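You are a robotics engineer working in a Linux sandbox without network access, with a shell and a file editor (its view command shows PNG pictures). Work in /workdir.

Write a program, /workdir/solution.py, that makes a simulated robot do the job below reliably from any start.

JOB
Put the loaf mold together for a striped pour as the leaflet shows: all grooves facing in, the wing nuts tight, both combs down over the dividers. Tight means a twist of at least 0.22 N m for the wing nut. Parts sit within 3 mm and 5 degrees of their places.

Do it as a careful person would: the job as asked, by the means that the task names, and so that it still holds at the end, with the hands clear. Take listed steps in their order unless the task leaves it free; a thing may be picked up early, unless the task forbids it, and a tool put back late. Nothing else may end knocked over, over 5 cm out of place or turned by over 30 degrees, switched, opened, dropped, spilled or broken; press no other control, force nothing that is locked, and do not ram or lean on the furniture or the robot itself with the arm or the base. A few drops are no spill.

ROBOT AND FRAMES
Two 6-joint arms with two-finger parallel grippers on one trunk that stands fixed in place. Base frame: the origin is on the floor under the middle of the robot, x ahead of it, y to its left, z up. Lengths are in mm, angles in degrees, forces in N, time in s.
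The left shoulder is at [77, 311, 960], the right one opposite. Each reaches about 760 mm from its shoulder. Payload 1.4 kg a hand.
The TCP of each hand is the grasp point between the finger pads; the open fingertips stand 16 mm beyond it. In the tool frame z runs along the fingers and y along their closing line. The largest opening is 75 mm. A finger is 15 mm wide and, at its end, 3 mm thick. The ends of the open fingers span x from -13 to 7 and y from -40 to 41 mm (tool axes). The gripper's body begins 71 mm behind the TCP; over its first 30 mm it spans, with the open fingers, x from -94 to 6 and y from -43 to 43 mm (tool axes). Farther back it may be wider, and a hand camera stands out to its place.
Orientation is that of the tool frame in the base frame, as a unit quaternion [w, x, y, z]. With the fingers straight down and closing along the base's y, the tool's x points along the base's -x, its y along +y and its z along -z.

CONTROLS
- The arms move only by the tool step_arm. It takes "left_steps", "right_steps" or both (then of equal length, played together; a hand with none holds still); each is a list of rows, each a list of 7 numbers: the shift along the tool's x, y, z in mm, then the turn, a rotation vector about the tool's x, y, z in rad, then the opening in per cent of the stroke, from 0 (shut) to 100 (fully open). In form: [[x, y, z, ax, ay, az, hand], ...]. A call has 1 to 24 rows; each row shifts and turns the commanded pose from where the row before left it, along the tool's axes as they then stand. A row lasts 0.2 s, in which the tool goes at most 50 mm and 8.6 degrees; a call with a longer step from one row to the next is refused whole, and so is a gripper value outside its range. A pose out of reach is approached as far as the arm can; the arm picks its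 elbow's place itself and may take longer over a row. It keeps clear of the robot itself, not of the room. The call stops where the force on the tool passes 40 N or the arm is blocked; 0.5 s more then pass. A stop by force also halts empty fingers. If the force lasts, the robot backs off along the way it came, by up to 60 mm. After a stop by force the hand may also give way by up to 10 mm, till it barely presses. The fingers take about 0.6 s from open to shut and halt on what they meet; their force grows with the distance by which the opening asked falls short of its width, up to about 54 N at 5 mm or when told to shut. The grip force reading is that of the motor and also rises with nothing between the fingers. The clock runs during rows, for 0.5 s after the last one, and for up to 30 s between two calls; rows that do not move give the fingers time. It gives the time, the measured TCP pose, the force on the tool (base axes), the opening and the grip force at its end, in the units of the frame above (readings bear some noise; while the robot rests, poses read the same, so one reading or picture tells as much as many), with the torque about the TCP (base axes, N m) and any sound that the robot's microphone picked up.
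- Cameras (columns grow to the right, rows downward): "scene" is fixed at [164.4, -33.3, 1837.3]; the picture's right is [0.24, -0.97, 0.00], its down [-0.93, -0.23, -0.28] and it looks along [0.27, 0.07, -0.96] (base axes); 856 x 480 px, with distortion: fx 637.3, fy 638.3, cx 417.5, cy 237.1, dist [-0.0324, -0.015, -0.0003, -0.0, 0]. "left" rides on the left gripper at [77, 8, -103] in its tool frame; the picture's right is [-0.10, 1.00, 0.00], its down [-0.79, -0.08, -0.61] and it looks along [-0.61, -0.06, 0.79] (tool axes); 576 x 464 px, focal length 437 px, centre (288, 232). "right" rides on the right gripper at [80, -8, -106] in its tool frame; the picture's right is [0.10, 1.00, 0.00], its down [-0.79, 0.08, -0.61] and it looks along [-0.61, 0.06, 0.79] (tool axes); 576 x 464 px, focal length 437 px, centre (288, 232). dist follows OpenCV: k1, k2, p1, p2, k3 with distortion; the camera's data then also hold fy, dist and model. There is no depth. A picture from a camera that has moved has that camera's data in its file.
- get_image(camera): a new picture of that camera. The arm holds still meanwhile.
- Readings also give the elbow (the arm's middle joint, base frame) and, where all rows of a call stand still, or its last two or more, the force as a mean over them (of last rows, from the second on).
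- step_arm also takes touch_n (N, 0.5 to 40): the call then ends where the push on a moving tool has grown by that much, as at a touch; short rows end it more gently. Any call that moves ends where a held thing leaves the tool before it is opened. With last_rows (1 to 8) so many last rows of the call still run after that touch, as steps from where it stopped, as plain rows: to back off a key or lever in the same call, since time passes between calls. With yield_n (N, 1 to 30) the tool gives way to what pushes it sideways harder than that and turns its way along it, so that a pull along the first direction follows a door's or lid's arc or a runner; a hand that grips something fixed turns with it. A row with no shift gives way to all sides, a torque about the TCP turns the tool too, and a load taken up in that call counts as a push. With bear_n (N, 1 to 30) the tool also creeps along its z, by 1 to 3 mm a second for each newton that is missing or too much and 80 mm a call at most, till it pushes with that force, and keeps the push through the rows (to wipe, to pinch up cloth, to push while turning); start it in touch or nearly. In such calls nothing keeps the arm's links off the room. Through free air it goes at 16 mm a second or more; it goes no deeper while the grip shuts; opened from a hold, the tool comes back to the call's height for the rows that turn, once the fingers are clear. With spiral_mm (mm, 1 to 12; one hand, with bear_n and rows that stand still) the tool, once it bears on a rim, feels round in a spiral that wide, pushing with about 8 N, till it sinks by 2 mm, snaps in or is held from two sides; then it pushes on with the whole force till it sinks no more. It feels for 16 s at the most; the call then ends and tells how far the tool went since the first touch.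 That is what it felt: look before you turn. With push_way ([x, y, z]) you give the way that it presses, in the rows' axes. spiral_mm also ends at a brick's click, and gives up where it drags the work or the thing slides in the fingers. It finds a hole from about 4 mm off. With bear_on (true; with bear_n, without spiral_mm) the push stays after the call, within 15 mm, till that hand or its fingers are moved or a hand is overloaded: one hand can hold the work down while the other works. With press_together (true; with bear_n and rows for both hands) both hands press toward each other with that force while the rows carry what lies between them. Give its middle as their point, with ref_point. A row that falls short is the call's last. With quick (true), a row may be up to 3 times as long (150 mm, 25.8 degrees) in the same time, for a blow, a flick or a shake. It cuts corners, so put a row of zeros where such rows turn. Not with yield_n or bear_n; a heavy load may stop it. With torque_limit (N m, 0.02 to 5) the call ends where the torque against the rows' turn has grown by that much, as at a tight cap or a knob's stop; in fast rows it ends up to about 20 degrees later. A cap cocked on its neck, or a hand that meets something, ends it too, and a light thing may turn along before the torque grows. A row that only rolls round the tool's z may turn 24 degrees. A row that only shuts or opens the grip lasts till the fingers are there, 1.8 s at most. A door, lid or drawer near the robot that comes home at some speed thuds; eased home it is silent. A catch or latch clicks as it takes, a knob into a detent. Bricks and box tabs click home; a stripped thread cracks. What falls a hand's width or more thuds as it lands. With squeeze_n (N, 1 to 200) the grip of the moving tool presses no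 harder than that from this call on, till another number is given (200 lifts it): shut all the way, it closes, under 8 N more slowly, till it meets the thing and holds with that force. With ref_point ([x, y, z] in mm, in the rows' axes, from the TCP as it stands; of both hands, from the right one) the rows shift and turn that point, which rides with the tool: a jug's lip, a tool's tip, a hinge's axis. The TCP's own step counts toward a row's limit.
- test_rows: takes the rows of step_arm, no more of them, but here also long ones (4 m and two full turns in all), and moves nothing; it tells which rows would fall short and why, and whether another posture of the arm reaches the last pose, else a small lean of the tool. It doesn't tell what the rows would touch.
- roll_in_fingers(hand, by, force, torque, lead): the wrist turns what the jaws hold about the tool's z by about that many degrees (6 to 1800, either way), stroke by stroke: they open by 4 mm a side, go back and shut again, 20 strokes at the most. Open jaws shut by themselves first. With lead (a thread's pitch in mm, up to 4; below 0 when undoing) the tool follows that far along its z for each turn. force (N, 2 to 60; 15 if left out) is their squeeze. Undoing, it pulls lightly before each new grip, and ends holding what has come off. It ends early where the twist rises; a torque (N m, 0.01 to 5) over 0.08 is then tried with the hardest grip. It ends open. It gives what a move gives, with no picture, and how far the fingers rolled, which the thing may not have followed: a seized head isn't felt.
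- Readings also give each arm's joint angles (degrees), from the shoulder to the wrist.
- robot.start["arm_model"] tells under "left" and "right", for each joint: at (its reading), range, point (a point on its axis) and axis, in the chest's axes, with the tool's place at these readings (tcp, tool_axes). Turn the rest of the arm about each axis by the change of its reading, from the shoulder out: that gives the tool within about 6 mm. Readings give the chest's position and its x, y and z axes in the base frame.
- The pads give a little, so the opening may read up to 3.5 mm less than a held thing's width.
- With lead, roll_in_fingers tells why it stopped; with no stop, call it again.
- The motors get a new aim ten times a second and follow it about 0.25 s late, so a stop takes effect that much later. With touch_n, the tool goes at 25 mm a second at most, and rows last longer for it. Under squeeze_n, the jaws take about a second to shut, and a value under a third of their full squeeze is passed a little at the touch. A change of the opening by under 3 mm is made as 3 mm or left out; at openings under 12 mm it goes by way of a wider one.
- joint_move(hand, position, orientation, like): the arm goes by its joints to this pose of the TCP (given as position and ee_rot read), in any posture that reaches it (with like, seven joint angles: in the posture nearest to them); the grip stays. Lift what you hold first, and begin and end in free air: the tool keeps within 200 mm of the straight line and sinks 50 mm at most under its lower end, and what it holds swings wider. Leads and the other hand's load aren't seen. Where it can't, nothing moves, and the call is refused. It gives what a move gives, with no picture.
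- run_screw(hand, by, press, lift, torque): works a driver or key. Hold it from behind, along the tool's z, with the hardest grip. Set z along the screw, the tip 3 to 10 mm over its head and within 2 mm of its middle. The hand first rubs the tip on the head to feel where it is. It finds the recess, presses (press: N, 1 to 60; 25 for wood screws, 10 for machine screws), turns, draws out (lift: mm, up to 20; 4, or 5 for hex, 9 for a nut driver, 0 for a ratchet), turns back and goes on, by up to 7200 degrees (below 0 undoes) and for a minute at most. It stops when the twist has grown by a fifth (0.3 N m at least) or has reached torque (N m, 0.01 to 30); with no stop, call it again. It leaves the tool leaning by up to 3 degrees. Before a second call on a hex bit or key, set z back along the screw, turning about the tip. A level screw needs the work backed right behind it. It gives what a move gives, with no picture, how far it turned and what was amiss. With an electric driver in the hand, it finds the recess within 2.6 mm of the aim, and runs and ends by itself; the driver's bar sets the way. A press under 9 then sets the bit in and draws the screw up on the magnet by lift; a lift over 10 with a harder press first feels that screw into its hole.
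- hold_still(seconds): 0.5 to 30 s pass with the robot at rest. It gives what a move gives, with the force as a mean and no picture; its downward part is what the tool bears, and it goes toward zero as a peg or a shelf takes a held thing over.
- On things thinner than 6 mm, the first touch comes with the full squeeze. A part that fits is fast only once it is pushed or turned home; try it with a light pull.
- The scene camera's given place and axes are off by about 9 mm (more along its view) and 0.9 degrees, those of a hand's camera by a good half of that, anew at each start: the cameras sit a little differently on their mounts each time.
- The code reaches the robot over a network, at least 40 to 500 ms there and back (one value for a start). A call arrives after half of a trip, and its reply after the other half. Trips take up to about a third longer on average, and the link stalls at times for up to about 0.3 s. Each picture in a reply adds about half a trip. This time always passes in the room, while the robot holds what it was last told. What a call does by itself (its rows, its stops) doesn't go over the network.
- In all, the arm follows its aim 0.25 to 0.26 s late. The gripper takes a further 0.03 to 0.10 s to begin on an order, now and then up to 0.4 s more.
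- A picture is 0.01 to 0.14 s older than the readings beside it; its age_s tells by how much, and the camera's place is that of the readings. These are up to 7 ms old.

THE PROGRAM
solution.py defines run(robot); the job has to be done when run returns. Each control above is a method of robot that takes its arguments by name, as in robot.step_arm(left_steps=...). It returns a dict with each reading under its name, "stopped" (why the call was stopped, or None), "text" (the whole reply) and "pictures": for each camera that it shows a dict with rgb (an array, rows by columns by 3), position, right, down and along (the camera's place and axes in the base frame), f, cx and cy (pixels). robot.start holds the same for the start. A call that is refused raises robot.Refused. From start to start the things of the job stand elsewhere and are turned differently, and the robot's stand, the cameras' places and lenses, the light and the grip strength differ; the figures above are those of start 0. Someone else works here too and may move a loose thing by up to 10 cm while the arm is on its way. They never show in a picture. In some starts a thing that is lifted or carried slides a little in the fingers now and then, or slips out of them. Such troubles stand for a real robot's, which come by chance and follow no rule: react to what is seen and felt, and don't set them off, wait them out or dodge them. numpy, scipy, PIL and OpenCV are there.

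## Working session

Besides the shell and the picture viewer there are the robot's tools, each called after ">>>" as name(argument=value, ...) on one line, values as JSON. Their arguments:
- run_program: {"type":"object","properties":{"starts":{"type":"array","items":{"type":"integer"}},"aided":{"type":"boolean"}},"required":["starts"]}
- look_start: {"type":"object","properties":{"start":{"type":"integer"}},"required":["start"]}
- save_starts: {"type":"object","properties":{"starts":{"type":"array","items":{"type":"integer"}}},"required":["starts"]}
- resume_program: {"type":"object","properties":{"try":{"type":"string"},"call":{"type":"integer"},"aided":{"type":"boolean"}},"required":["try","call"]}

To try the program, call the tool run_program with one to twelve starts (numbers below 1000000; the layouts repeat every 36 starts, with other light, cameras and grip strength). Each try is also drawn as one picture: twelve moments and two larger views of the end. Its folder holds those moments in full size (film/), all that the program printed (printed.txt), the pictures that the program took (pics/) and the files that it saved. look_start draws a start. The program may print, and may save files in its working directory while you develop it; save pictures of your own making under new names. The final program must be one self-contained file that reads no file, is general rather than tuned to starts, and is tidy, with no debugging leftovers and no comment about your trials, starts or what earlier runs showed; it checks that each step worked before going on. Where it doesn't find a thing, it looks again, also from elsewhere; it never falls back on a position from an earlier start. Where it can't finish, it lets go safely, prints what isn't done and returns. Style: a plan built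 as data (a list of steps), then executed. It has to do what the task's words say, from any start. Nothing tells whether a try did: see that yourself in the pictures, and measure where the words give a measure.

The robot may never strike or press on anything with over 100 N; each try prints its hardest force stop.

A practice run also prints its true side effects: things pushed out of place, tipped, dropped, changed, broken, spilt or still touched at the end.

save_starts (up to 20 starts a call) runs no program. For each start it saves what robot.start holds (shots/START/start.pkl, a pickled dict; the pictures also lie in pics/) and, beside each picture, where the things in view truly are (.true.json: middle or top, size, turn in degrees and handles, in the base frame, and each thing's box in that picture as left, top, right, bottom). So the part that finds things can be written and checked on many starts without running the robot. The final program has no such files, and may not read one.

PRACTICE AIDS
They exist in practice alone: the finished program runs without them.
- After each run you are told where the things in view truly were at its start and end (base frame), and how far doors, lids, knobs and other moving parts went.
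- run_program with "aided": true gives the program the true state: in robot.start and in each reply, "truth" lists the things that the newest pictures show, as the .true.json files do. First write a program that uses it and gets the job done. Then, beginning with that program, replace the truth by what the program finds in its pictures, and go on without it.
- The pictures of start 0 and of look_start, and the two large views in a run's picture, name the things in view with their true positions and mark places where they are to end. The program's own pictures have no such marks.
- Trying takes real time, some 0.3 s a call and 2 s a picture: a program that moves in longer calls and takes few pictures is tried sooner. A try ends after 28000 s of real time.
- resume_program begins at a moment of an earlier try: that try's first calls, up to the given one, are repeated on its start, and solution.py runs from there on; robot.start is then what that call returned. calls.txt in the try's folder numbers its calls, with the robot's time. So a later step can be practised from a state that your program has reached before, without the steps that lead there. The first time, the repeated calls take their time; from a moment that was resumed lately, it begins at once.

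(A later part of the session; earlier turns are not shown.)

```bash
cd /workdir; cat src/g_plan.py src/k_base.py
```

```text
# ---------------------------------------------------------------- where the parts belong

class Seat:
    """A part's place on the base. The part starts to engage `entry` mm above it, in the parts of kind `guide`."""

    def __init__(self, name, kind, place, yaws, entry, guide=None):
        self.name, self.kind, self.entry, self.guide = name, kind, entry, guide
        self.poses = [frame(turn(Z, yaw), place) for yaw in yaws]
        self.place = np.array(place, float)


WALL_TOP = BASE_THICK + WALL_HIGH
WALL_SEATS = [Seat(f'long wall {n + 1}', 'wall', (0, j * STUD_Y, BASE_THICK), [90 - 90 * j], STUD_TOP - BASE_THICK)
              for n, j in enumerate(BOTH)]
PLATE_SEATS = [Seat(f'end plate {n + 1}', 'plate', (i * GROOVE_X, 0, BASE_THICK), [-90 * i], WALL_HIGH, 'wall')
               for n, i in enumerate(BOTH)]
NUT_SEATS = [Seat(f'wing nut {n + 1}', 'nut', (i * STUD_X, j * STUD_Y, STUD_TOP), range(0, 360, 15), 0)
             for n, (i, j) in enumerate([(-1, -1), (1, 1), (-1, 1), (1, -1)])]
DIVIDER_SEATS = [Seat(f'divider {n + 1}', 'divider', (0, k * LANE, BASE_THICK), [0, 180], WALL_HIGH, 'plate')
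                 for n, k in enumerate((0, -1, 1))]
COMB_SEATS = [Seat(f'comb {n + 1}', 'comb', (i * NOTCH_X, 0, WALL_TOP - NOTCH_DEEP), [90, -90], 23, 'wall')
              for n, i in enumerate(BOTH)]
SEATS = WALL_SEATS + PLATE_SEATS + NUT_SEATS + DIVIDER_SEATS + COMB_SEATS
MOLD = np.array([[[-127, -74, 0], [127, 74, 112]]], float)


# ---------------------------------------------------------------- ways to hold a part

FINGERTIP = np.array([[6.7, 0, TIP], [-4.5, 0, TIP], [-9.0, 0, 10.0]])
GRIP_DEPTH = {'wall': 28.0, 'plate': 26.0, 'divider': 24.0, 'comb': 11.5}
WING_SPAN, WING_TIPS = 35.0, np.array([0, 0, 13.5])
NUT_PAD = np.array([0.8, 0, 9])
LEANS = range(-44, 45, 4)
LIFT = 35.0


def stations(start, goal, step):
    mm, degrees = apart(start, goal)
    count = max(1, math.ceil((mm + 2.5 * degrees) / step))
    return [between(start, goal, k / count) for k in range(count + 1)]


def upright(T):
    return T[2, 2] > 0.8


def pinch(point, down, across, lean, depth, pad, cant=0):
    """The tool frame that has the pad's point `pad` on the line down through `point`, and its tips `depth` below."""
    R = turn(np.cross(across, down), cant) @ turn(across, lean) @ axes_zy(down, across)
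    T = frame(R, point - R @ pad)
    return shifted(T, down * (depth - ((apply(T, FINGERTIP) - point) @ down).max()))


class Grip:
    """The tool's frame in a part's frame, and the width between the pads."""

    def __init__(self, local, width, cost):
        self.local, self.width, self.cost = local, width, cost
        self.opening = min(STROKE, width + 13)


def grips(kind, T, rough=False):
    """The ways to take hold of a part that rests at T; `rough` ones serve only to fetch it."""
    length, thickness, height = np.diff(SHAPES[kind].bounds, axis=0)[0]
    down = -T[2, :3]
    holds = []
    for cant in () if kind != 'nut' else (-20, -10, 0, 10, 20) if rough else (0,):
        dip = abs(math.sin(math.radians(cant)))
        holds.append((WING_TIPS, down, unit(X - down * down[0]), (10 if upright(T) else 7.4) - 17.5 * dip, NUT_PAD, cant, WING_SPAN, abs(cant) / 6))
        if rough and abs(down[2]) < 0.6:
            holds.append((HUB_HIGH / 2 * Z, down, unit(Z - down * down[2]), -1 - 3 * dip, NUT_PAD, cant, 11.5, abs(cant) / 6))
    for x in () if kind == 'nut' else length * np.array([-0.3, -0.15, 0, 0.15, 0.3] if rough else [0]):
        if upright(T):
            depth = GRIP_DEPTH[kind]
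            holds.append(([x, 0, height], -Z, Y, depth, [-0.2 * depth, 0, TIP - 0.6 * depth], 0, thickness, abs(x) / 10))
        else:
            side, depth = np.sign(down[1]), thickness - 1.5
            holds.append(([x, -side * thickness / 2, height / 2], side * Y, Z, depth, [-0.1 * depth, 0, TIP - 0.5 * depth], 0, height, abs(x) / 10))
    found = [Grip(pinch(np.array(point), way, flip * across, lean, depth, pad, cant), width, cost + (lean / 35) ** 2)
             for point, way, across, depth, pad, cant, width, cost in holds for lean in LEANS for flip in BOTH if width < STROKE]
    own = placed(SHAPES[kind].hull, np.eye(4))
    palm = gripper_shape(STROKE, np.array([80.0, 0, -106])).hull[2 * len(FINGER_SLABS):]
    return [grip for grip in found if separation(placed(palm, grip.local), own) > 4]


def strain(space, T, opening, rise):
    """How awkward it is to have the tool at T and to rise from there; infinite if it cannot be done."""
    tool = space.arm.tool
    q = tool.solve(T)
    spare = slack(q)
    if spare > 4:
        top = tool.solve(shifted(T, rise * Z))
        spare = min(spare, slack(top))
    if spare <= 4:
        return math.inf
    room = space.room(q, opening, None, 12)
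    if room < 3 or space.room(top, opening, None, 12) < 6:
        return math.inf
    return 20 / spare + 12 / room


class Move:
    """One arm takes a part with one grip and lets it go at `pose`, from where it comes to `rest`."""

    def __init__(self, cost, arm, thing, grip, pose, rest=None):
        self.cost, self.arm, self.thing, self.grip, self.pose, self.rest = cost, arm, thing, grip, pose, rest


def cheapest(moves):
    return min((move for move in moves if move and move.cost < math.inf), key=lambda move: move.cost, default=None)


class Planner:
    """Finds how a part gets to its seat: at once, or by way of places where it is set down and taken anew."""

    def __init__(self, cell, thing):
        self.cell, self.thing, self.kind = cell, thing, thing.kind
        self.spaces = {arm: cell.space(arm, [thing], alone=True).grazing() for arm in cell.arms.values()}
        mold = placed(MOLD, cell.base.T if cell.site is None else cell.site)
        self.later = {arm: Space(arm, np.vstack([space.obstacles, mold])) for arm, space in self.spaces.items()}
        self.obstacles = np.vstack([cell.obstacles([thing]), mold] + cell.swept())
        self.takes = self.ways_to_take(grips(self.kind, thing.T))

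    def strain_at(self, arm, grip, T, rise=LIFT):
        return strain(self.spaces[arm], T @ grip.local, grip.opening, rise)

    def ways_to_take(self, choice):
        T = self.thing.T
        moves = [Move(grip.cost + self.strain_at(arm, grip, T) + self.cell.rng.uniform(0, self.thing.failures), arm, self.thing, grip, T)
                 for arm in self.spaces for grip in choice]
        return sorted((move for move in moves if move.cost < math.inf), key=lambda move: move.cost)

    def into_seat(self, arm, grip, seat, cost=0.0):
        """The easiest of a seat's poses for this grip; that pose is given in the base's frame."""
        base, steepness = self.cell.base.T, -grip.local[2, 2]
        return cheapest(Move(cost + 4 * (1 - steepness) + self.strain_at(arm, grip, base @ pose, seat.entry + 15), arm, self.thing, grip, pose)
                        for pose in seat.poses if steepness > (0.78 if self.kind == 'nut' else 0.65))

    def direct(self, seat):
        return cheapest(self.into_seat(take.arm, take.grip, seat, take.cost) for take in self.takes)

    def free_place(self, attitude):
        """A random pose in this attitude on the table or on a board, and a cost for its nearness to things; or None."""
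        table, shape, rng = self.cell.table, SHAPES[self.kind], self.cell.rng
        T = frame(turn(Z, rng.uniform(0, 360)) @ attitude, [*rng.uniform([max(table.near, 230), max(table.right, -520)], [600, 560]), 0])
        corners = apply(T, shape.corners)
        if table.inset(corners).min() < (22 if self.kind == 'nut' else 8):
            return None
        floor = TABLE + BOARD_THICK * any((np.abs(apply(inv(board.T), corners)[:, :2]) < board.shape.bounds[1, :2] - 6).all()
                                         for board in self.cell.all('board'))
        T[2, 3] = floor + (HUB_RADIUS if self.kind == 'nut' and not upright(T) else -corners[:, 2].min())
        room = separation(placed(shape.hull, T), self.obstacles[tops(self.obstacles) > floor + 4])
        return None if room < 14 else (T, 25 / room + np.linalg.norm(T[:2, 3] - self.cell.base.T[:2, 3]) / 400)

    def set_down(self, take, rest):
        """The cheapest way to leave the part at `rest`. A nut that is let go tipped falls upright."""
        moves = []
        for tip in (-28, -18, 0, 18, 28) if self.kind == 'nut' and upright(rest) and not upright(take.pose) else (0,):
            pose = shifted(rest @ frame(turn(X, tip)), HUB_RADIUS * abs(math.sin(math.radians(tip))) * Z)
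            steepness = -(pose @ take.grip.local)[2, 2]
            if steepness > 0.68:
                cost = take.cost + (tip / 22) ** 2 + 3 * (1 - steepness) + self.strain_at(take.arm, take.grip, pose)
                moves.append(Move(cost, take.arm, self.thing, take.grip, pose, rest))
        return cheapest(moves)

    def to_table(self, takes, attitude, onward):
        """The best move to a free place at which one of the `onward` moves can take over."""
        moves = []
        for _ in range(1500 if takes and onward else 0):
            rest, cost = self.free_place(attitude) or (None, math.inf)
            cost += first_finite(move.cost + strain(self.later[move.arm], rest @ move.grip.local, move.grip.opening, LIFT)
                                 for move in onward if rest is not None)
            move = cost < math.inf and next(filter(None, (self.set_down(take, rest) for take in takes)), None)
            if move:
                move.cost += cost
                moves.append(move)
                if len(moves) == 30:
                    break
        return cheapest(moves)

    def regrip(self, seat):
        """Stand the part where it can be taken to its seat from."""
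        onward = [self.into_seat(arm, grip, seat, grip.cost) for arm in self.spaces for grip in grips(self.kind, np.eye(4))[::3]]
        takes = [take for take in self.takes if -take.grip.local[2, 2] > 0.25]
        return self.to_table(takes, np.eye(3), sorted(filter(None, onward), key=lambda move: move.cost))

    def clear(self):
        """Move the part out of the way, if possible so that it stands ready."""
        onward = [Move(grip.cost, arm, self.thing, grip, None) for arm in self.spaces for grip in grips(self.kind, np.eye(4)) if grip.cost < 0.25]
        return self.to_table([take for take in self.takes if -take.grip.local[2, 2] > 0.25], np.eye(3), onward) or self.fetch()

    def fetch(self):
        """Bring the part, held anyhow, to an open place where it is easy to take from its top."""
        attitude = np.eye(3) if upright(self.thing.T) else self.thing.T[:3, :3]
        choice = grips(self.kind, frame(attitude))
        if self.kind == 'nut':
            choice = [grip for grip in choice if -grip.local[2, 2] > 0.5]
        onward = [Move(grip.cost, arm, self.thing, grip, None) for arm in self.spaces for grip in choice]
        return self.to_table(self.ways_to_take(grips(self.kind, self.thing.T, rough=True))[:25], attitude, sorted(onward, key=lambda move: move.cost))


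def first_finite(costs):
    return next((cost for cost in costs if cost < math.inf), math.inf)


# ---------------------------------------------------------------- drawing the base within reach

STUD_TOPS = np.array([seat.place for seat in NUT_SEATS])
TOW_OPENING = 30.0


def site_cost(T):
    """How awkward the work is with the base at T: its studs have to be near enough, yet clear of the robot."""
    studs = apply(T, STUD_TOPS)
    far = np.min([np.linalg.norm((studs - shoulder(hand))[:, :2], axis=1) for hand in SIDE], 0).max()
    askew = wrap(heading(T[:3, 0]) - 90, 180)
    return (max(0, far - 435) / 18) ** 2 + (max(0, 290 - studs[:, 0].min()) / 15) ** 2 + (askew / 75) ** 2


class Tow:
    """One hand's hold on a stud. It keeps its bearing to the shoulder while the stud turns between the pads."""

    def __init__(self, arm, stud, roll, lean):
        self.arm, self.stud, self.roll, self.lean = arm, stud, roll, lean
        self.cost, self.boxes = (roll / 60) ** 2 + (lean / 30) ** 2, []

    def pose(self, base):
        top = apply(base, self.stud)
        return pinch(top, -Z, level(heading(top - shoulder(self.arm.hand)) + self.roll + 90), -self.lean, 24.0, [-3, 0, 3])

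    def rate(self, way, obstacles):
        """Note the arm's boxes for as much of the way as it can follow."""
        for base in way:
            space = Space(self.arm, np.vstack([obstacles, placed(SHAPES['base'].hull, base)]))
            cost = strain(space, self.pose(base), TOW_OPENING, 40.0)
            if cost == math.inf:
                break
            self.cost += cost / len(way)
            self.boxes.append(self.arm.boxes(self.arm.tool.solve(self.pose(base)), TOW_OPENING))
        return self


class BaseMover(NutRunner):
    """Slides the base, by two of its studs, to where both arms can work on it."""

    def choose_site(self):
        """The best place that the base can be slid to, and the loose parts that lie in the way."""
        base, slab = self.base, self.base.shape.hull[:1]
        loose = self.all('nut') + self.all('wall')
        fixed = self.obstacles([base] + loose)
        fixed = fixed[tops(fixed) > TABLE + 4]
        room = separation(placed(slab, base.T), fixed)
        middle = np.clip(np.mean([board.T[1, 3] for board in self.all('board')] or base.T[1, 3]), base.T[1, 3] - 100, base.T[1, 3] + 100)
        sites = [frame(turn(Z, yaw) @ base.T[:3, :3], [x, middle + y, TABLE])
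                 for x in range(330, 471, 10) for y in range(-60, 61, 10) for yaw in range(-90, 91, 6)]
        costs = [1 + site_cost(T) + np.dot(apart(base.T, T), [1 / 300, 1 / 100]) for T in sites]
        best = (site_cost(base.T), base.T, [])
        for k in np.argsort(costs):
            if costs[k] >= best[0]:
                break
            overhang = max(0, -self.table.inset(apply(sites[k], base.shape.corners)).min())
            if overhang > 28:
                continue
            swept = [placed(slab, T) for T in stations(base.T, sites[k], 30.0)]
            rooms = [separation(boxes, fixed) for boxes in swept]
            if rooms[-1] < 10 or min(rooms) < min(8, room - 2):
                continue
            in_way = [thing for thing in loose if separation(placed(thing.shape.hull, thing.T), np.vstack(swept[1:])) < 8]
            cost = costs[k] + (overhang / 15) ** 2 + 12 / rooms[-1] + sum(0.3 + 3 * thing.failures for thing in in_way)
            if cost < best[0]:
                best = (cost, sites[k], in_way)
        return best[1:]

    def choose_tows(self, site):
        """The two holds that get the base farthest toward the site, and where that is."""
        way, obstacles = stations(self.base.T, site, 30.0), self.obstacles([self.base])
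        left, right = ([Tow(arm, stud, roll, lean).rate(way, obstacles) for stud in STUD_TOPS
                        for roll in range(-60, 61, 20) for lean in range(0, 45, 11)] for arm in self.arms.values())
        for count in range(len(way), 1, -1):
            pairs = [(a, b) for a in left if len(a.boxes) >= count for b in right if len(b.boxes) >= count]
            for a, b in sorted(pairs, key=lambda pair: pair[0].cost + pair[1].cost):
                if np.abs(a.stud - b.stud).max() > 0 and all(separation(a.boxes[k], b.boxes[k]) > (20 if k else 34) for k in range(count)):
                    return (a, b), way[count - 1]
        raise Trouble('the base cannot be drawn nearer')

    def tow(self, site):
        base = self.base
        tows, goal = self.choose_tows(site)
        note('TOW', dT(base.T, site), dT(goal, site), [(t.stud[:2], t.roll, t.lean) for t in tows])
        for tow in tows:
            self.reach(tow.arm, shifted(tow.pose(base.T), 40 * Z), TOW_OPENING)
            if not self.expect(tow.arm, base):
                raise Lost(base)
        for height in (12, 0):
            self.go({tow.arm: self.line(tow.arm, shifted(tow.pose(base.T), height * Z)) for tow in tows}, free=height > 0, touch_n=10)
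            for tow in tows:
                self.expect(tow.arm, base)
        self.send({tow.arm: [(tow.arm.aim, 0.0)] * 6 for tow in tows}, squeeze_n=SQUEEZE['base'])
        held = [apply(inv(tow.arm.T) @ base.T, tow.stud) for tow in tows]

        def felt():
            a, b = (apply(tow.arm.T, point) for tow, point in zip(tows, held))
            R = turn(Z, heading(b - a) - heading(tows[1].stud - tows[0].stud))
            return frame(R, [*((a + b - R @ (tows[0].stud + tows[1].stud)) / 2)[:2], TABLE])

        if all(tow.arm.gap > 2 for tow in tows):
            way = stations(base.T, goal, 8.0)[1:]
            stopped = self.go({tow.arm: [tow.arm.tool.solve(tow.pose(T)) for T in way] for tow in tows}, free=False)
            note('   towed', dT(goal, felt()), *[feel(self, t.arm) for t in tows])
            beyond = [tow.arm.tool.solve(tow.pose(between(felt(), goal, 1.8))) for tow in tows]
            if not stopped and min(map(slack, beyond)) > 0 and np.dot(apart(felt(), goal), [1, 2.5]) < 60:
                self.go({tow.arm: [q] for tow, q in zip(tows, beyond)}, free=False)
            note('   towed', dT(goal, felt()), *[feel(self, t.arm) for t in tows])
            self.belief.put(base, felt(), None, spread([3, 3, 3], [0.3, 0.3, 2]))
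        self.go({tow.arm: [tow.arm.q] for tow in tows}, free=False)
        self.send({tow.arm: [(tow.arm.aim, TOW_OPENING)] * 4 for tow in tows}, squeeze_n=200)
        self.go({tow.arm: self.line(tow.arm, shifted(tow.arm.T, 40 * Z)) for tow in tows})
        if not any([self.expect(tow.arm, base) for tow in tows]):
            raise Lost(base)
        note('   base', dT(goal, base.T))

    def place_base(self):
        for _ in range(8):
            self.site, in_way = self.choose_site()
            if apart(self.site, self.base.T)[0] == 0 and not in_way:
                break
            if not in_way:
                self.tow(self.site)
            for thing in in_way:
                move = Planner(self, thing).clear()
                if move is None:
                    thing.failures += 1
                    break
                self.shift(move)
        self.site = None
```

```bash
cd /workdir; cat src/l_survey.py src/d_belief.py
```

```text
# ---------------------------------------------------------------- finding the parts

STOCK = {'base': 1, 'leaflet': 1, 'divider': 3, 'comb': 2, 'plate': 2, 'wall': 2, 'board': 2, 'nut': 4}
CUBE = np.array([[x, y, z] for x in BOTH for y in BOTH for z in BOTH], float)
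# Nothing on the table reaches above the first box; the others hold the leaflet and the room's wall until they are seen.
UNSEEN = np.array([[[170, -900, 700], [1200, 900, 870]], [[520, -900, 700], [1200, 900, 1030]], [[-FAR, -900, 0], [1200, -485, 2000]]], float)
# The strips in which the table's right and near edges are looked for.
TABLE_EDGES = np.array([[350, -590, TABLE], [260, -150, TABLE]])[:, None] + CUBE * np.array([[60, 90, 0], [70, 90, 0]])[:, None]
# The share of a thing that a picture has to show, and of that the share in its colour.
SHOWN = {'leaflet': 0.15, 'board': 0.25, 'nut': 0.7}
PRESENT = {'nut': 0.3, 'board': 0.5, 'leaflet': 0.5}
# The share of its outline that has to lie on edges of the picture.
SUPPORT = {'leaflet': 0.6, 'board': 0.75, 'nut': 0.84}
GUESSES = {'nut': 10, 'divider': 10}
# The area in square millimetres of a patch that is worth a closer look.
PATCH = {'nut': (70, 900), 'base': (4000, 1e6), 'leaflet': (4000, 1e6), 'board': (4000, 1e6), 'wall': (1500, 1e6)}
# So many views of the base show an arm's errors well enough to place other things.
FIXES = 3


def flipped(kind, axis):
    return turned_about(np.eye(4), turn(axis, 180), SHAPES[kind].middle)


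# The ways in which a part can fill the same box and yet differ.
FLIPS = {kind: [np.eye(4)] + [flipped(kind, axis) for axis in {'wall': (Z, X, Y), 'plate': (Z,), 'comb': (X,)}.get(kind, ())] for kind in STOCK}


def first_doubt(kind, T, scale=1.0):
    """How far a part may be from a guess at it; it may rest on a board or askew on its edge."""
    height, tilt = {'base': (0.3, 0.1), 'board': (0.3, 0.1), 'leaflet': (4, 2), 'nut': (4, 12)}.get(kind, (6, 1.5))
    mm, yaw = (3, 14) if kind == 'nut' else (9, 4)
    return spread([scale * mm, scale * mm, height], [tilt, tilt, math.sqrt(scale) * yaw], frame(T[:3, :3].T, SHAPES[kind].middle))


def confirmed(thing):
    votes = np.atleast_1d(thing.votes)
    return thing.sightings >= 2 and thing.ends.min() > 2 and (len(FLIPS[thing.kind]) == 1 or votes[0] - votes[1:].max() > 8)


def attitudes(kind):
    if kind == 'leaflet':
        return [turn(Z, 180) @ turn(X, -27)]
    return [np.eye(3)] if kind in ('base', 'board') else [np.eye(3), turn(X, 90)]


def silhouette(view, rows):
    """The pixels that these boxes cover."""
    mask = np.zeros(view.size[::-1], np.uint8)
    for row in rows:
        corners = apply(inv(view.T), row[:3] + (CUBE * row[3:6]) @ row[6:].reshape(3, 3).T)
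        if corners[:, 2].min() > 15:
            cv2.fillConvexPoly(mask, cv2.convexHull(view.pixels(corners).round().astype(np.int32)), 1)
    return mask


def cover(view, evidence, R, centres, half):
    """The evidence summed over the picture of a box, for many poses of it."""
    way = np.einsum('nji,nj->ni', R, view.T[:3, 3] - centres)
    area = 4 * half.prod() / half * np.abs(way) / np.linalg.norm(way, axis=1, keepdims=True) ** 3 * view.f.prod()
    k = np.arange(20)
    along, across = (k + 0.5) / 10 - 1, 2 * ((k * 0.382 + 0.2) % 1) - 1
    faces = np.array([[k ** 0, across, along], [along, k ** 0, across], [along, across, k ** 0]]).transpose(0, 2, 1) * half
    local = (faces * np.where(np.eye(3)[:, None], np.sign(way)[:, None, None], 1)).reshape(len(R), -1, 3)
    uv = view.project(centres[:, None] + local @ R.transpose(0, 2, 1))
    return ((lookup(evidence, uv) * view.inside(uv)).reshape(len(R), 3, -1).mean(-1) * area).sum(-1)


def propose(view, evidence, kind, attitude, floor, rng):
    """Scores and poses at which a resting part covers the most of its colour and leaves the least around it."""
    box = SHAPES[kind].boxes[0] if kind == 'base' else SHAPES[kind].bounds
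    half, v, u = (box[1] - box[0]) / 2, *np.nonzero(evidence[::2, ::2] > 0.5)
    if len(u) < 12:
        return []
    rise = np.abs(attitude[2]) @ half
    rim = np.minimum(half[0] / 4, 12 * X + 6 * (np.abs(attitude[2]) < 0.9))

    def poses(x):
        return Rotation.from_euler('z', x[:, 2:]).as_matrix() @ attitude, np.column_stack([x[:, :2], floor(x[:, :2]) + rise])

    def score(x):
        return 2 * cover(view, evidence, *poses(x), half) - cover(view, evidence, *poses(x), half + rim)

    pick, x = rng.integers(len(u), size=4000), rng.uniform(0, math.pi, (4000, 3))
    inside = np.einsum('nij,nj->ni', poses(x)[0], rng.uniform(-0.8, 0.8, (4000, 3)) * half)
    x[:, :2] = (view.on_level(2 * np.column_stack([u, v])[pick], TABLE + rise + inside[:, 2:]) - inside)[:, :2]
    for keep, size in ((300, 0.16), (200, 0.1), (120, 0.06), (80, 0.04), (50, 0.025), (30, 0.015), (GUESSES.get(kind, 4), 0)):
        scores = score(x)
        order = np.argsort(-scores)
        cells = np.floor(x[order] / [0.3 * half[0], 0.3 * half[0], 0.3])
        order = order[np.sort(np.unique(cells, axis=0, return_index=True)[1])][:keep]
        x, scores = x[order], scores[order]
        if size:
            steps = rng.normal(size=(12, len(x), 3)) * [half[0], half[0], 1.2] * size * rng.uniform(0.2, 1, (12, len(x), 1))
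            x = np.vstack([x, *(x + steps)])
    return [(s, frame(R, centre - R @ box.mean(0))) for s, R, centre in zip(scores, *poses(x)) if s > 0]


class Surveyor(BaseMover):
    """Looks over the table until every part has been found."""

    def missing(self):
        return [kind for kind, count in STOCK.items() if len(self.all(kind)) < count]

    def floor(self, xy):
        """The height of the table, the board or the base under these places."""
        z = np.full(len(xy), TABLE + BOARD_THICK / 2 * ('board' in self.missing()))
        for slab in self.all('board') + self.all('base'):
            x, y, height = slab.shape.boxes[0, 1]
            z[(np.abs((xy - slab.T[:2, 3]) @ slab.T[:2, :2]) < [x, y]).all(1)] = TABLE + height
        return z

    def robot_mask(self, arm, view):
        own = placed(arm.hull(arm.gap)[:2 * len(FINGER_SLABS) + 1], arm.T)
        return cv2.dilate(silhouette(view, np.vstack([own, self.other(arm).boxes(), placed(STAND, np.eye(4))])), np.ones((7, 7)))

    def known_mask(self, view, boards=False):
        return silhouette(view, np.vstack([NO_BOXES] + [placed(t.shape.hull, t.T) for t in self.things if boards or t.kind != 'board']))

    def evidence(self, view, hidden, kind):
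        """Per pixel, how much speaks for an unknown thing of this kind, and how much against."""
        share, colour = view.share, SHAPES[kind].colour
        ground = share['wood'] + (0 if kind == 'board' else share['blue'])
        own = 1 - ground if kind == 'nut' else share['metal' if colour == 'white' else colour]
        taken = hidden | cv2.dilate(self.known_mask(view, kind == 'board'), np.ones((5, 5)))
        if colour in ('white', 'metal'):
            v, u = np.mgrid[:view.size[1], :view.size[0]]
            taken |= self.table.inset(view.on_level(np.stack([u, v], -1), TABLE)) < 0
        return np.float32((own - ground * (0.5 if kind == 'nut' else 1)) * (1 - taken))

    def plausible(self, view, thing, found, solids):
        """The fit pins the thing down, covers its colour, and leaves it clear of everything else."""
        kind, shape, T = thing.kind, thing.shape, found.T
        doubt = np.linalg.inv(found.information + np.linalg.inv(first_doubt(kind, T)))
        others = [placed(t.shape.hull[:1], t.T) for t in self.things if t is not thing and (t.kind == 'board') == (kind == 'board')]
        colour, shown = presence(view, shape, T, solids)
        return (found.support > SUPPORT.get(kind, 0.8) and found.surprise < 60 and np.trace(doubt[:3, :3]) < 40
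                and shown > SHOWN.get(kind, 0.5) and colour > PRESENT.get(kind, 0.65)
                and separation(placed(shape.hull[:1], T), np.vstack([NO_BOXES] + others)) > -4)

    def detect(self, view, hidden, kind):
        """Add one more thing of this kind if the view shows one."""
        shape, solids, evidence = SHAPES[kind], self.solids(), self.evidence(view, hidden, kind)
        floor = (lambda xy: np.full(len(xy), TABLE)) if kind in ('base', 'board', 'leaflet') else self.floor
        guesses = [guess for attitude in attitudes(kind) for guess in propose(view, evidence, kind, attitude, floor, self.rng)]
        guesses = [T for score, T in guesses if score > 0.3 * max(s for s, _ in guesses)]
        flips = FLIPS[kind] + [flipped(kind, X)] * (kind == 'nut')
        thing, fits = self.add(Thing(kind, np.eye(4)), np.eye(6)), []
        for pose in [T @ flip for T in guesses for flip in flips if not upright(T) or upright(T @ flip)]:
            if presence(view, shape, pose, solids)[1] < SHOWN.get(kind, 0.4):
                continue
            self.belief.put(thing, pose, None, first_doubt(kind, pose))
            trace = Trace(view, shape, pose, solids)
            if trace.seen > 18:
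                found = self.belief.measure(view, thing, solids, trace)[0]
                if found.seen > 18 and self.plausible(view, thing, found, solids):
                    fits.append((pose, found))
        if not fits:
            self.forget(thing)
            return False
        pose, found = max(fits, key=lambda fit: fit[1].seen * (fit[1].support - 0.6))
        self.belief.put(thing, pose, None, first_doubt(kind, pose, 15))
        self.belief.measure(view, thing, solids, Trace(view, shape, found.T, solids))[1]()
        self.count_sighting(view, thing)
        note('   found', kind, thing.middle, round(heading(thing.T[:3, 0])), round(thing.T[2, 2], 2), round(found.support, 2), round(found.seen), round(found.surprise))
        return True

    def count_sighting(self, view, thing):
        """The view also votes on whether the part's ends are there, and on which way its grooves and notches face."""
        thing.sightings, thing.misses = thing.sightings + 1, 0
        flips, solids = FLIPS[thing.kind], self.solids(thing)
        traces = [Trace(view, thing.shape, thing.T @ flip, solids, 3.0) for flip in flips]
        if thing.parent or not all(trace.count for trace in traces):
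            return
        for trace in traces:
            trace.probe(4)
        scores = [trace.weight * (trace.support() - 0.5) for trace in traces]
        reach = thing.shape.bounds[1, 0] - (5 if thing.kind == 'nut' else 1.5)
        thing.ends = thing.ends + [scores[0] @ (side * traces[0].points[:, 0] > reach) for side in BOTH]
        thing.votes = thing.votes + np.array([score.sum() for score in scores])
        best = int(thing.votes.argmax())
        note('   votes', thing.kind, thing.votes - thing.votes[0], thing.ends)
        self.belief.reframe(thing, flips[best])
        thing.votes, thing.ends = thing.votes[best ^ np.arange(len(flips))], thing.ends[::int(round(flips[best][0, 0]))]

    def note_clues(self, view, hidden):
        """Keep the places at which the view shows an unexplained patch in the colour of a missing thing."""
        self.clues = [(kind, point) for kind, point in self.clues
                      if not (view.shows(point, 30) and lookup(hidden, view.project(point[None]))[0] == 0)]
        for kind in self.missing():
            mask = cv2.morphologyEx(np.uint8(self.evidence(view, hidden, kind) > 0.5), cv2.MORPH_OPEN, np.ones((5, 5)))
            _, _, stats, centres = cv2.connectedComponentsWithStats(mask)
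            points = view.on_level(centres[1:], TABLE + min(40, SHAPES[kind].middle[2]))
            areas = stats[1:, 4] * (np.linalg.norm(points - view.T[:3, 3], axis=1) / view.f[0]) ** 2
            low, high = PATCH.get(kind, (400, 1e6))
            self.clues += [(kind, point) for point, area in zip(points, areas) if low < area < high and self.table.inset(point) > 0]

    def scan(self, arm):
        """Take a picture, drop what it belies and add what is new in it."""
        view = self.picture(arm)
        if len(arm.casts) < 4:
            self.check_mount(arm, view)
        for thing, found in self.regard(view).items():
            if found.good and found.support > SUPPORT.get(thing.kind, 0.8) - 0.1:
                self.count_sighting(view, thing)
                arm.fixes += thing.kind == 'base' and found.seen > 80
            elif found.seen > 20 and thing.sightings < 2:
                thing.misses += 1
            if not thing.parent and (thing.misses >= min(2, thing.sightings) or thing.ends.min() < -2.5):
                note('   dropped', thing.kind, thing.middle)
                self.forget(thing)
        hidden = self.robot_mask(arm, view)
        for kind in STOCK if arm.fixes >= FIXES else ['base']:
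            while kind in self.missing() and self.detect(view, hidden, kind):
                pass
        hidden |= self.known_mask(view)
        self.table.add(view, (4.0 if arm.fixes >= FIXES else 0.3) * (1 - hidden))
        self.note_clues(view, hidden)

    def coverage(self, arm, q, spots):
        """How well the arm's camera would show each spot from these joint readings."""
        T = arm.tool.place(q)
        arm.lens.camera = Thing('camera', T @ arm.camera.local)
        eye = arm.lens.T[:3, 3]
        solids = [(gripper_shape(STROKE), T), (gripper_shape(STROKE), self.other(arm).T)] + [(t.shape, t.T) for t in self.things if t.kind != 'board']
        shown = arm.lens.shows(spots, 20) & ~sight(spots, eye, solids)[0]
        return shown * np.minimum(1, (440 / np.linalg.norm(spots - eye, axis=1)) ** 3)

    def move_to_see(self, spots, weights=None, arms=None, distance=(330, 460), rise=(50, 88)):
        """Take a free hand to a new place that shows the most of these spots. Gives its arm."""
        if weights is None:
            targets, weights = [spots.mean(0)] * 6, np.ones(len(spots))
        else:
            targets = spots[self.rng.choice(len(spots), 6, p=weights ** 3 / (weights ** 3).sum())]
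        options = [(self.coverage(arm, q, spots) @ weights * self.rng.uniform(0.85, 1), arm, q) for arm in arms or self.arms.values() if not arm.held
                   for point in targets for q in self.viewpoints(arm, point, 3, distance=distance, rise=rise) if np.abs(q - arm.q).max() > 12]
        for _, arm, q in sorted(options, key=lambda option: -option[0])[:6]:
            try:
                self.travel(arm, q, STROKE)
            except NoWay:
                continue
            return arm
        for arm in self.arms.values():
            self.park(arm)
        return min((arm for arm in arms or self.arms.values()), key=lambda arm: (bool(arm.held), np.linalg.norm(arm.T[:3, 3] - spots.mean(0))))

    def examine(self, spots, weights=None, **choice):
        arm = self.move_to_see(spots, weights, **choice)
        self.scan(arm)
        return arm

    def examine_part(self, kind, spots):
        note('  examine', kind, spots.mean(0))
        if kind == 'leaflet':
            self.examine(spots, distance=(380, 560), rise=(30, 70))
        else:
            self.examine(spots, distance={'nut': (190, 330), 'plate': (240, 380), 'comb': (240, 380)}.get(kind, (300, 460)))

    def search(self, kinds=STOCK, around=None, views=45):
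        """Follow clues and look over the table until these kinds are all found and confirmed."""
        x, y = np.meshgrid(np.arange(170, 720, 25), np.arange(-600, 720, 25))
        spots, tried = np.column_stack([x.ravel(), y.ravel(), np.full(x.size, TABLE + 5)]), []
        wanted = np.ones(len(spots)) if around is None else 0.02 + np.exp(-(np.linalg.norm(spots - around, axis=1) / 130) ** 2)
        for count in range(views):
            if len(self.unseen):
                self.unseen = placed(UNSEEN[[self.missing() not in ([], ['nut']), not self.all('leaflet'), True]], np.eye(4))
            missing = [kind for kind in self.missing() if kind in kinds]
            doubtful = [thing for thing in self.things if thing.kind in kinds and not thing.parent and not confirmed(thing)]
            clues = [(kind, point) for kind, point in self.clues[::-1] if kind in missing
                     and sum(k == kind and np.linalg.norm(p - point) < 50 for k, p in tried) < 2]
            if clues and count % 3:
                kind, point = min(clues, key=lambda clue: sum(k == clue[0] for k, _ in tried) + 2 * (clue[0] == 'nut'))
                tried.append((kind, point))
                self.examine_part(kind, point + CUBE * np.array([0.35, 0.35, 0]) * SHAPES[kind].bounds[1, 0] * 2 + 12 * Z)
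            elif doubtful and (not missing or count % 3 == 2):
                thing = min(doubtful, key=lambda thing: sum(k is thing for k, _ in tried))
                tried.append((thing, thing.middle))
                self.examine_part(thing.kind, apply(thing.T, thing.shape.corners) + 2 * Z)
            elif missing:
                note('  cover', missing)
                arm = self.examine(spots, wanted * (self.table.inset(spots) > -40))
                wanted *= 1 - 0.75 * self.coverage(arm, arm.q, spots)
            else:
                return
        if any(kind in kinds for kind in self.missing()):
            raise Trouble('cannot find every ' + ', '.join(kind for kind in self.missing() if kind in kinds))

    def survey(self):
        """Find the base, learn both arms' errors on it, and then find everything else."""
        self.unseen = placed(UNSEEN, np.eye(4))
        for arm in self.arms.values():
            self.scan(arm)
        for arm in self.arms.values():
            self.park(arm)
        for _ in range(12):
            self.search(['base'], np.array([430, 0, TABLE]))
            arm = min(self.arms.values(), key=lambda arm: arm.fixes)
            if arm.fixes >= FIXES:
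                break
            if self.other(arm).T[1, 3] * SIDE[arm.hand] < 250:
                self.park(self.other(arm))
            self.examine(apply(self.base.T, self.base.shape.corners) + 2 * Z, arms=[arm], rise=(45, 88))
        for edge in TABLE_EDGES:
            self.examine(edge, distance=(330, 520), rise=(40, 88))
        self.search()
        self.unseen = NO_BOXES
        self.mark_clips()


# ---------------------------------------------------------------- what is believed about the world

class Thing:
    """A part, a board or a camera, placed in the world or on a parent."""

    size = 6

    def __init__(self, kind, local, parent=None):
        self.kind, self.shape, self.local, self.parent = kind, SHAPES.get(kind), local, parent
        self.sightings = self.misses = self.failures = self.votes = 0
        self.seat, self.nominal, self.ends = None, None, np.zeros(2)

    @property
    def T(self):
        return self.local if self.parent is None else self.parent.T @ self.local

    @property
    def middle(self):
        return apply(self.T, self.shape.middle)

    @property
    def held(self):
        return isinstance(self.parent, Tool)

    def nudge(self, x):
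        self.local = self.local @ untwist(x)

    def play(self, mm, degrees):
        """Covariance of a slip between the pads, or of a shift on what the thing stands on."""
        if self.held:
            firm = 0.6 if self.kind == 'nut' else 0.08
            return spread(mm * np.array([1, 0.1, 1]), degrees * np.array([firm, 1, firm]), inv(self.local) @ frame(None, 5 * Z))
        if self.kind == 'nut' and self.T[2, 2] < 0.8:
            return spread(mm * np.array([1, 0.2, 1]), degrees * np.array([1, 1, 1.5]), frame(None, 5 * Z))
        return spread(mm * np.array([1, 1, 0.05]), degrees * np.array([0.05, 0.05, 1]), frame(self.T[:3, :3].T, self.shape.middle))


class Tool:
    """A hand's true frame: its joint readings, corrected by a model of the arm's errors."""

    size = 28
    OFFSET, PLAY, SAG, STAND, FINGERS = slice(0, 6), slice(6, 12), slice(12, 16), slice(16, 22), slice(22, 28)
    PLAY_SPREAD = 0.12
    SPREAD = np.concatenate([[1, 1.2, 1.2, 2, 2, 2.5], [PLAY_SPREAD] * 6, [0.04, 0.06, 0.3, 0.4],
                             [7, 5, 5], np.radians([0.3, 0.5, 0.3]), [1.5] * 3, np.radians([0.4] * 3)])

    def __init__(self, hand, q):
        self.hand, self.q, self.load, self.parent = hand, q, 0.0, None
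        self.errors = np.zeros(self.size)
        self.errors[self.SAG] = 0.05, 0.08, 0.4, 0.5
        self.nudge(0)

    def nudge(self, x):
        self.errors = self.errors + x
        self.stand = frame(None, shoulder(self.hand)) @ untwist(self.errors[self.STAND]) @ frame(None, -shoulder(self.hand))
        self.fingers = untwist(self.errors[self.FINGERS])
        self.T = self.place(self.q)

    def torques(self, q):
        """Rough gravity torques in N m on the second to the fifth joint."""
        a = np.radians(q)
        pitch, yaw = a[1] + a[2] + a[3] - math.pi, a[4] - math.pi / 2
        hand = 0.65 + 1.7 * self.load
        wrist = -(1.0 + 0.7 * self.load + hand * math.cos(yaw)) * math.sin(pitch) + 0.1
        elbow = wrist + (4.5 + 2.5 * self.load) * math.sin(a[1] + a[2] - FORE_BEND)
        return np.array([elbow + (7.6 + 2.6 * self.load) * math.sin(a[1]), elbow, wrist, -hand * math.sin(yaw) * math.cos(pitch)])

    def bend(self, q):
        bend = self.errors[self.OFFSET] + self.errors[self.PLAY]
        bend[1:5] += self.errors[self.SAG] * self.torques(q)
        return bend

    def bent(self, q):
        return q + self.bend(q + self.bend(q))

    def place(self, q):
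        """The true tool frame at these joint readings."""
        return self.stand @ forward(self.hand, self.bent(q)) @ self.fingers

    def solve(self, T):
        """The joint readings at which the tool truly stands at T, or None."""
        bent = inverse(self.hand, inv(self.stand) @ T @ inv(self.fingers))
        return None if bent is None else bent - self.bend(bent)

    def basis(self):
        """How the tool frame moves with each error."""
        bent = self.bent(self.q)
        T, points, axes = chain(self.hand, bent)
        joints = np.radians(np.vstack([(np.cross(axes, T[:3, 3] - points) @ T[:3, :3]).T, (axes @ T[:3, :3]).T]))
        stand = adjoint(inv(T) @ frame(None, shoulder(self.hand)))
        return np.hstack([joints, joints, joints[:, 1:5] * self.torques(bent), stand, np.eye(6)])


class Belief:
    """A Kalman filter over the arms' errors, the cameras' mounts and the poses of all things."""

    def __init__(self):
        self.nodes, self.P = [], np.zeros((0, 0))

    def slot(self, node):
        start = sum(n.size for n in self.nodes[:self.nodes.index(node)])
        return slice(start, start + node.size)

    def add(self, node, S):
        self.nodes.append(node)
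        self.P = np.pad(self.P, (0, node.size))
        self.loosen(node, S)
        return node

    def remove(self, node):
        slot = self.slot(node)
        self.P = np.delete(np.delete(self.P, slot, 0), slot, 1)
        self.nodes.remove(node)

    def loosen(self, node, S):
        slot = self.slot(node)
        self.P[slot, slot] += S

    def put(self, thing, local, parent, S):
        """Forget where a thing was; it now stands at `local` on `parent`."""
        slot = self.slot(thing)
        self.P[slot], self.P[:, slot] = 0, 0
        self.P[slot, slot] = S
        thing.local, thing.parent, thing.misses = local, parent, 0

    def reframe(self, thing, F):
        """The thing is turned by F within the same outline."""
        slot, A = self.slot(thing), adjoint(inv(F))
        self.P[slot] = A @ self.P[slot]
        self.P[:, slot] = self.P[:, slot] @ A.T
        thing.local = thing.local @ F

    def follow(self, tool, q):
        """Joints that have moved take up their play anew."""
        kept = np.exp(-np.abs(q - tool.q) / 1.5)
        start = self.slot(tool).start
        offset, play = start + np.arange(6), start + 6 + np.arange(6)
        self.P[play] *= kept[:, None]
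        self.P[:, play] *= kept
        self.P[play, play] += (1 - kept ** 2) * Tool.PLAY_SPREAD ** 2
        self.P[offset, offset] += (1 - kept) ** 4 * 0.02 ** 2
        tool.errors[Tool.PLAY] *= kept
        tool.q = q
        tool.nudge(0)

    def jacobian(self, node):
        C = np.zeros((6, len(self.P)))
        if isinstance(node, Tool):
            C[:, self.slot(node)] = node.basis()
            return C
        if node.parent is not None:
            C = adjoint(inv(node.local)) @ self.jacobian(node.parent)
        if node in self.nodes:
            C[:, self.slot(node)] = np.eye(6)
        return C

    def relative(self, node, anchor):
        """How a node's pose in the anchor's frame moves with the state."""
        return self.jacobian(node) - adjoint(inv(node.T) @ anchor.T) @ self.jacobian(anchor)

    def covariance(self, node, anchor):
        C = self.relative(node, anchor)
        return C @ self.P @ C.T

    def absorb(self, C, S, shift, information):
        """Take in a pose that was fitted under the covariance S of the function C of the state."""
        PC = self.P @ C.T
        x = PC @ np.linalg.solve(S, shift)
        self.P -= PC @ information @ np.linalg.solve(np.eye(6) + S @ information, PC.T)
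        self.P = (self.P + self.P.T) / 2
        for node in self.nodes:
            node.nudge(x[self.slot(node)])

    def measure(self, view, thing, solids, trace):
        """Fit a thing in a view; gives the match and a function that takes it in."""
        C = self.relative(thing, view.camera)
        floor = spread(0.3 * trace.scale, 0.05, frame(None, trace.points.mean(0)))
        S = C @ self.P @ C.T + floor
        found = Match(view, thing.shape, thing.T, S, solids, trace)
        return found, lambda: self.absorb(C, S, found.shift, found.information)
```

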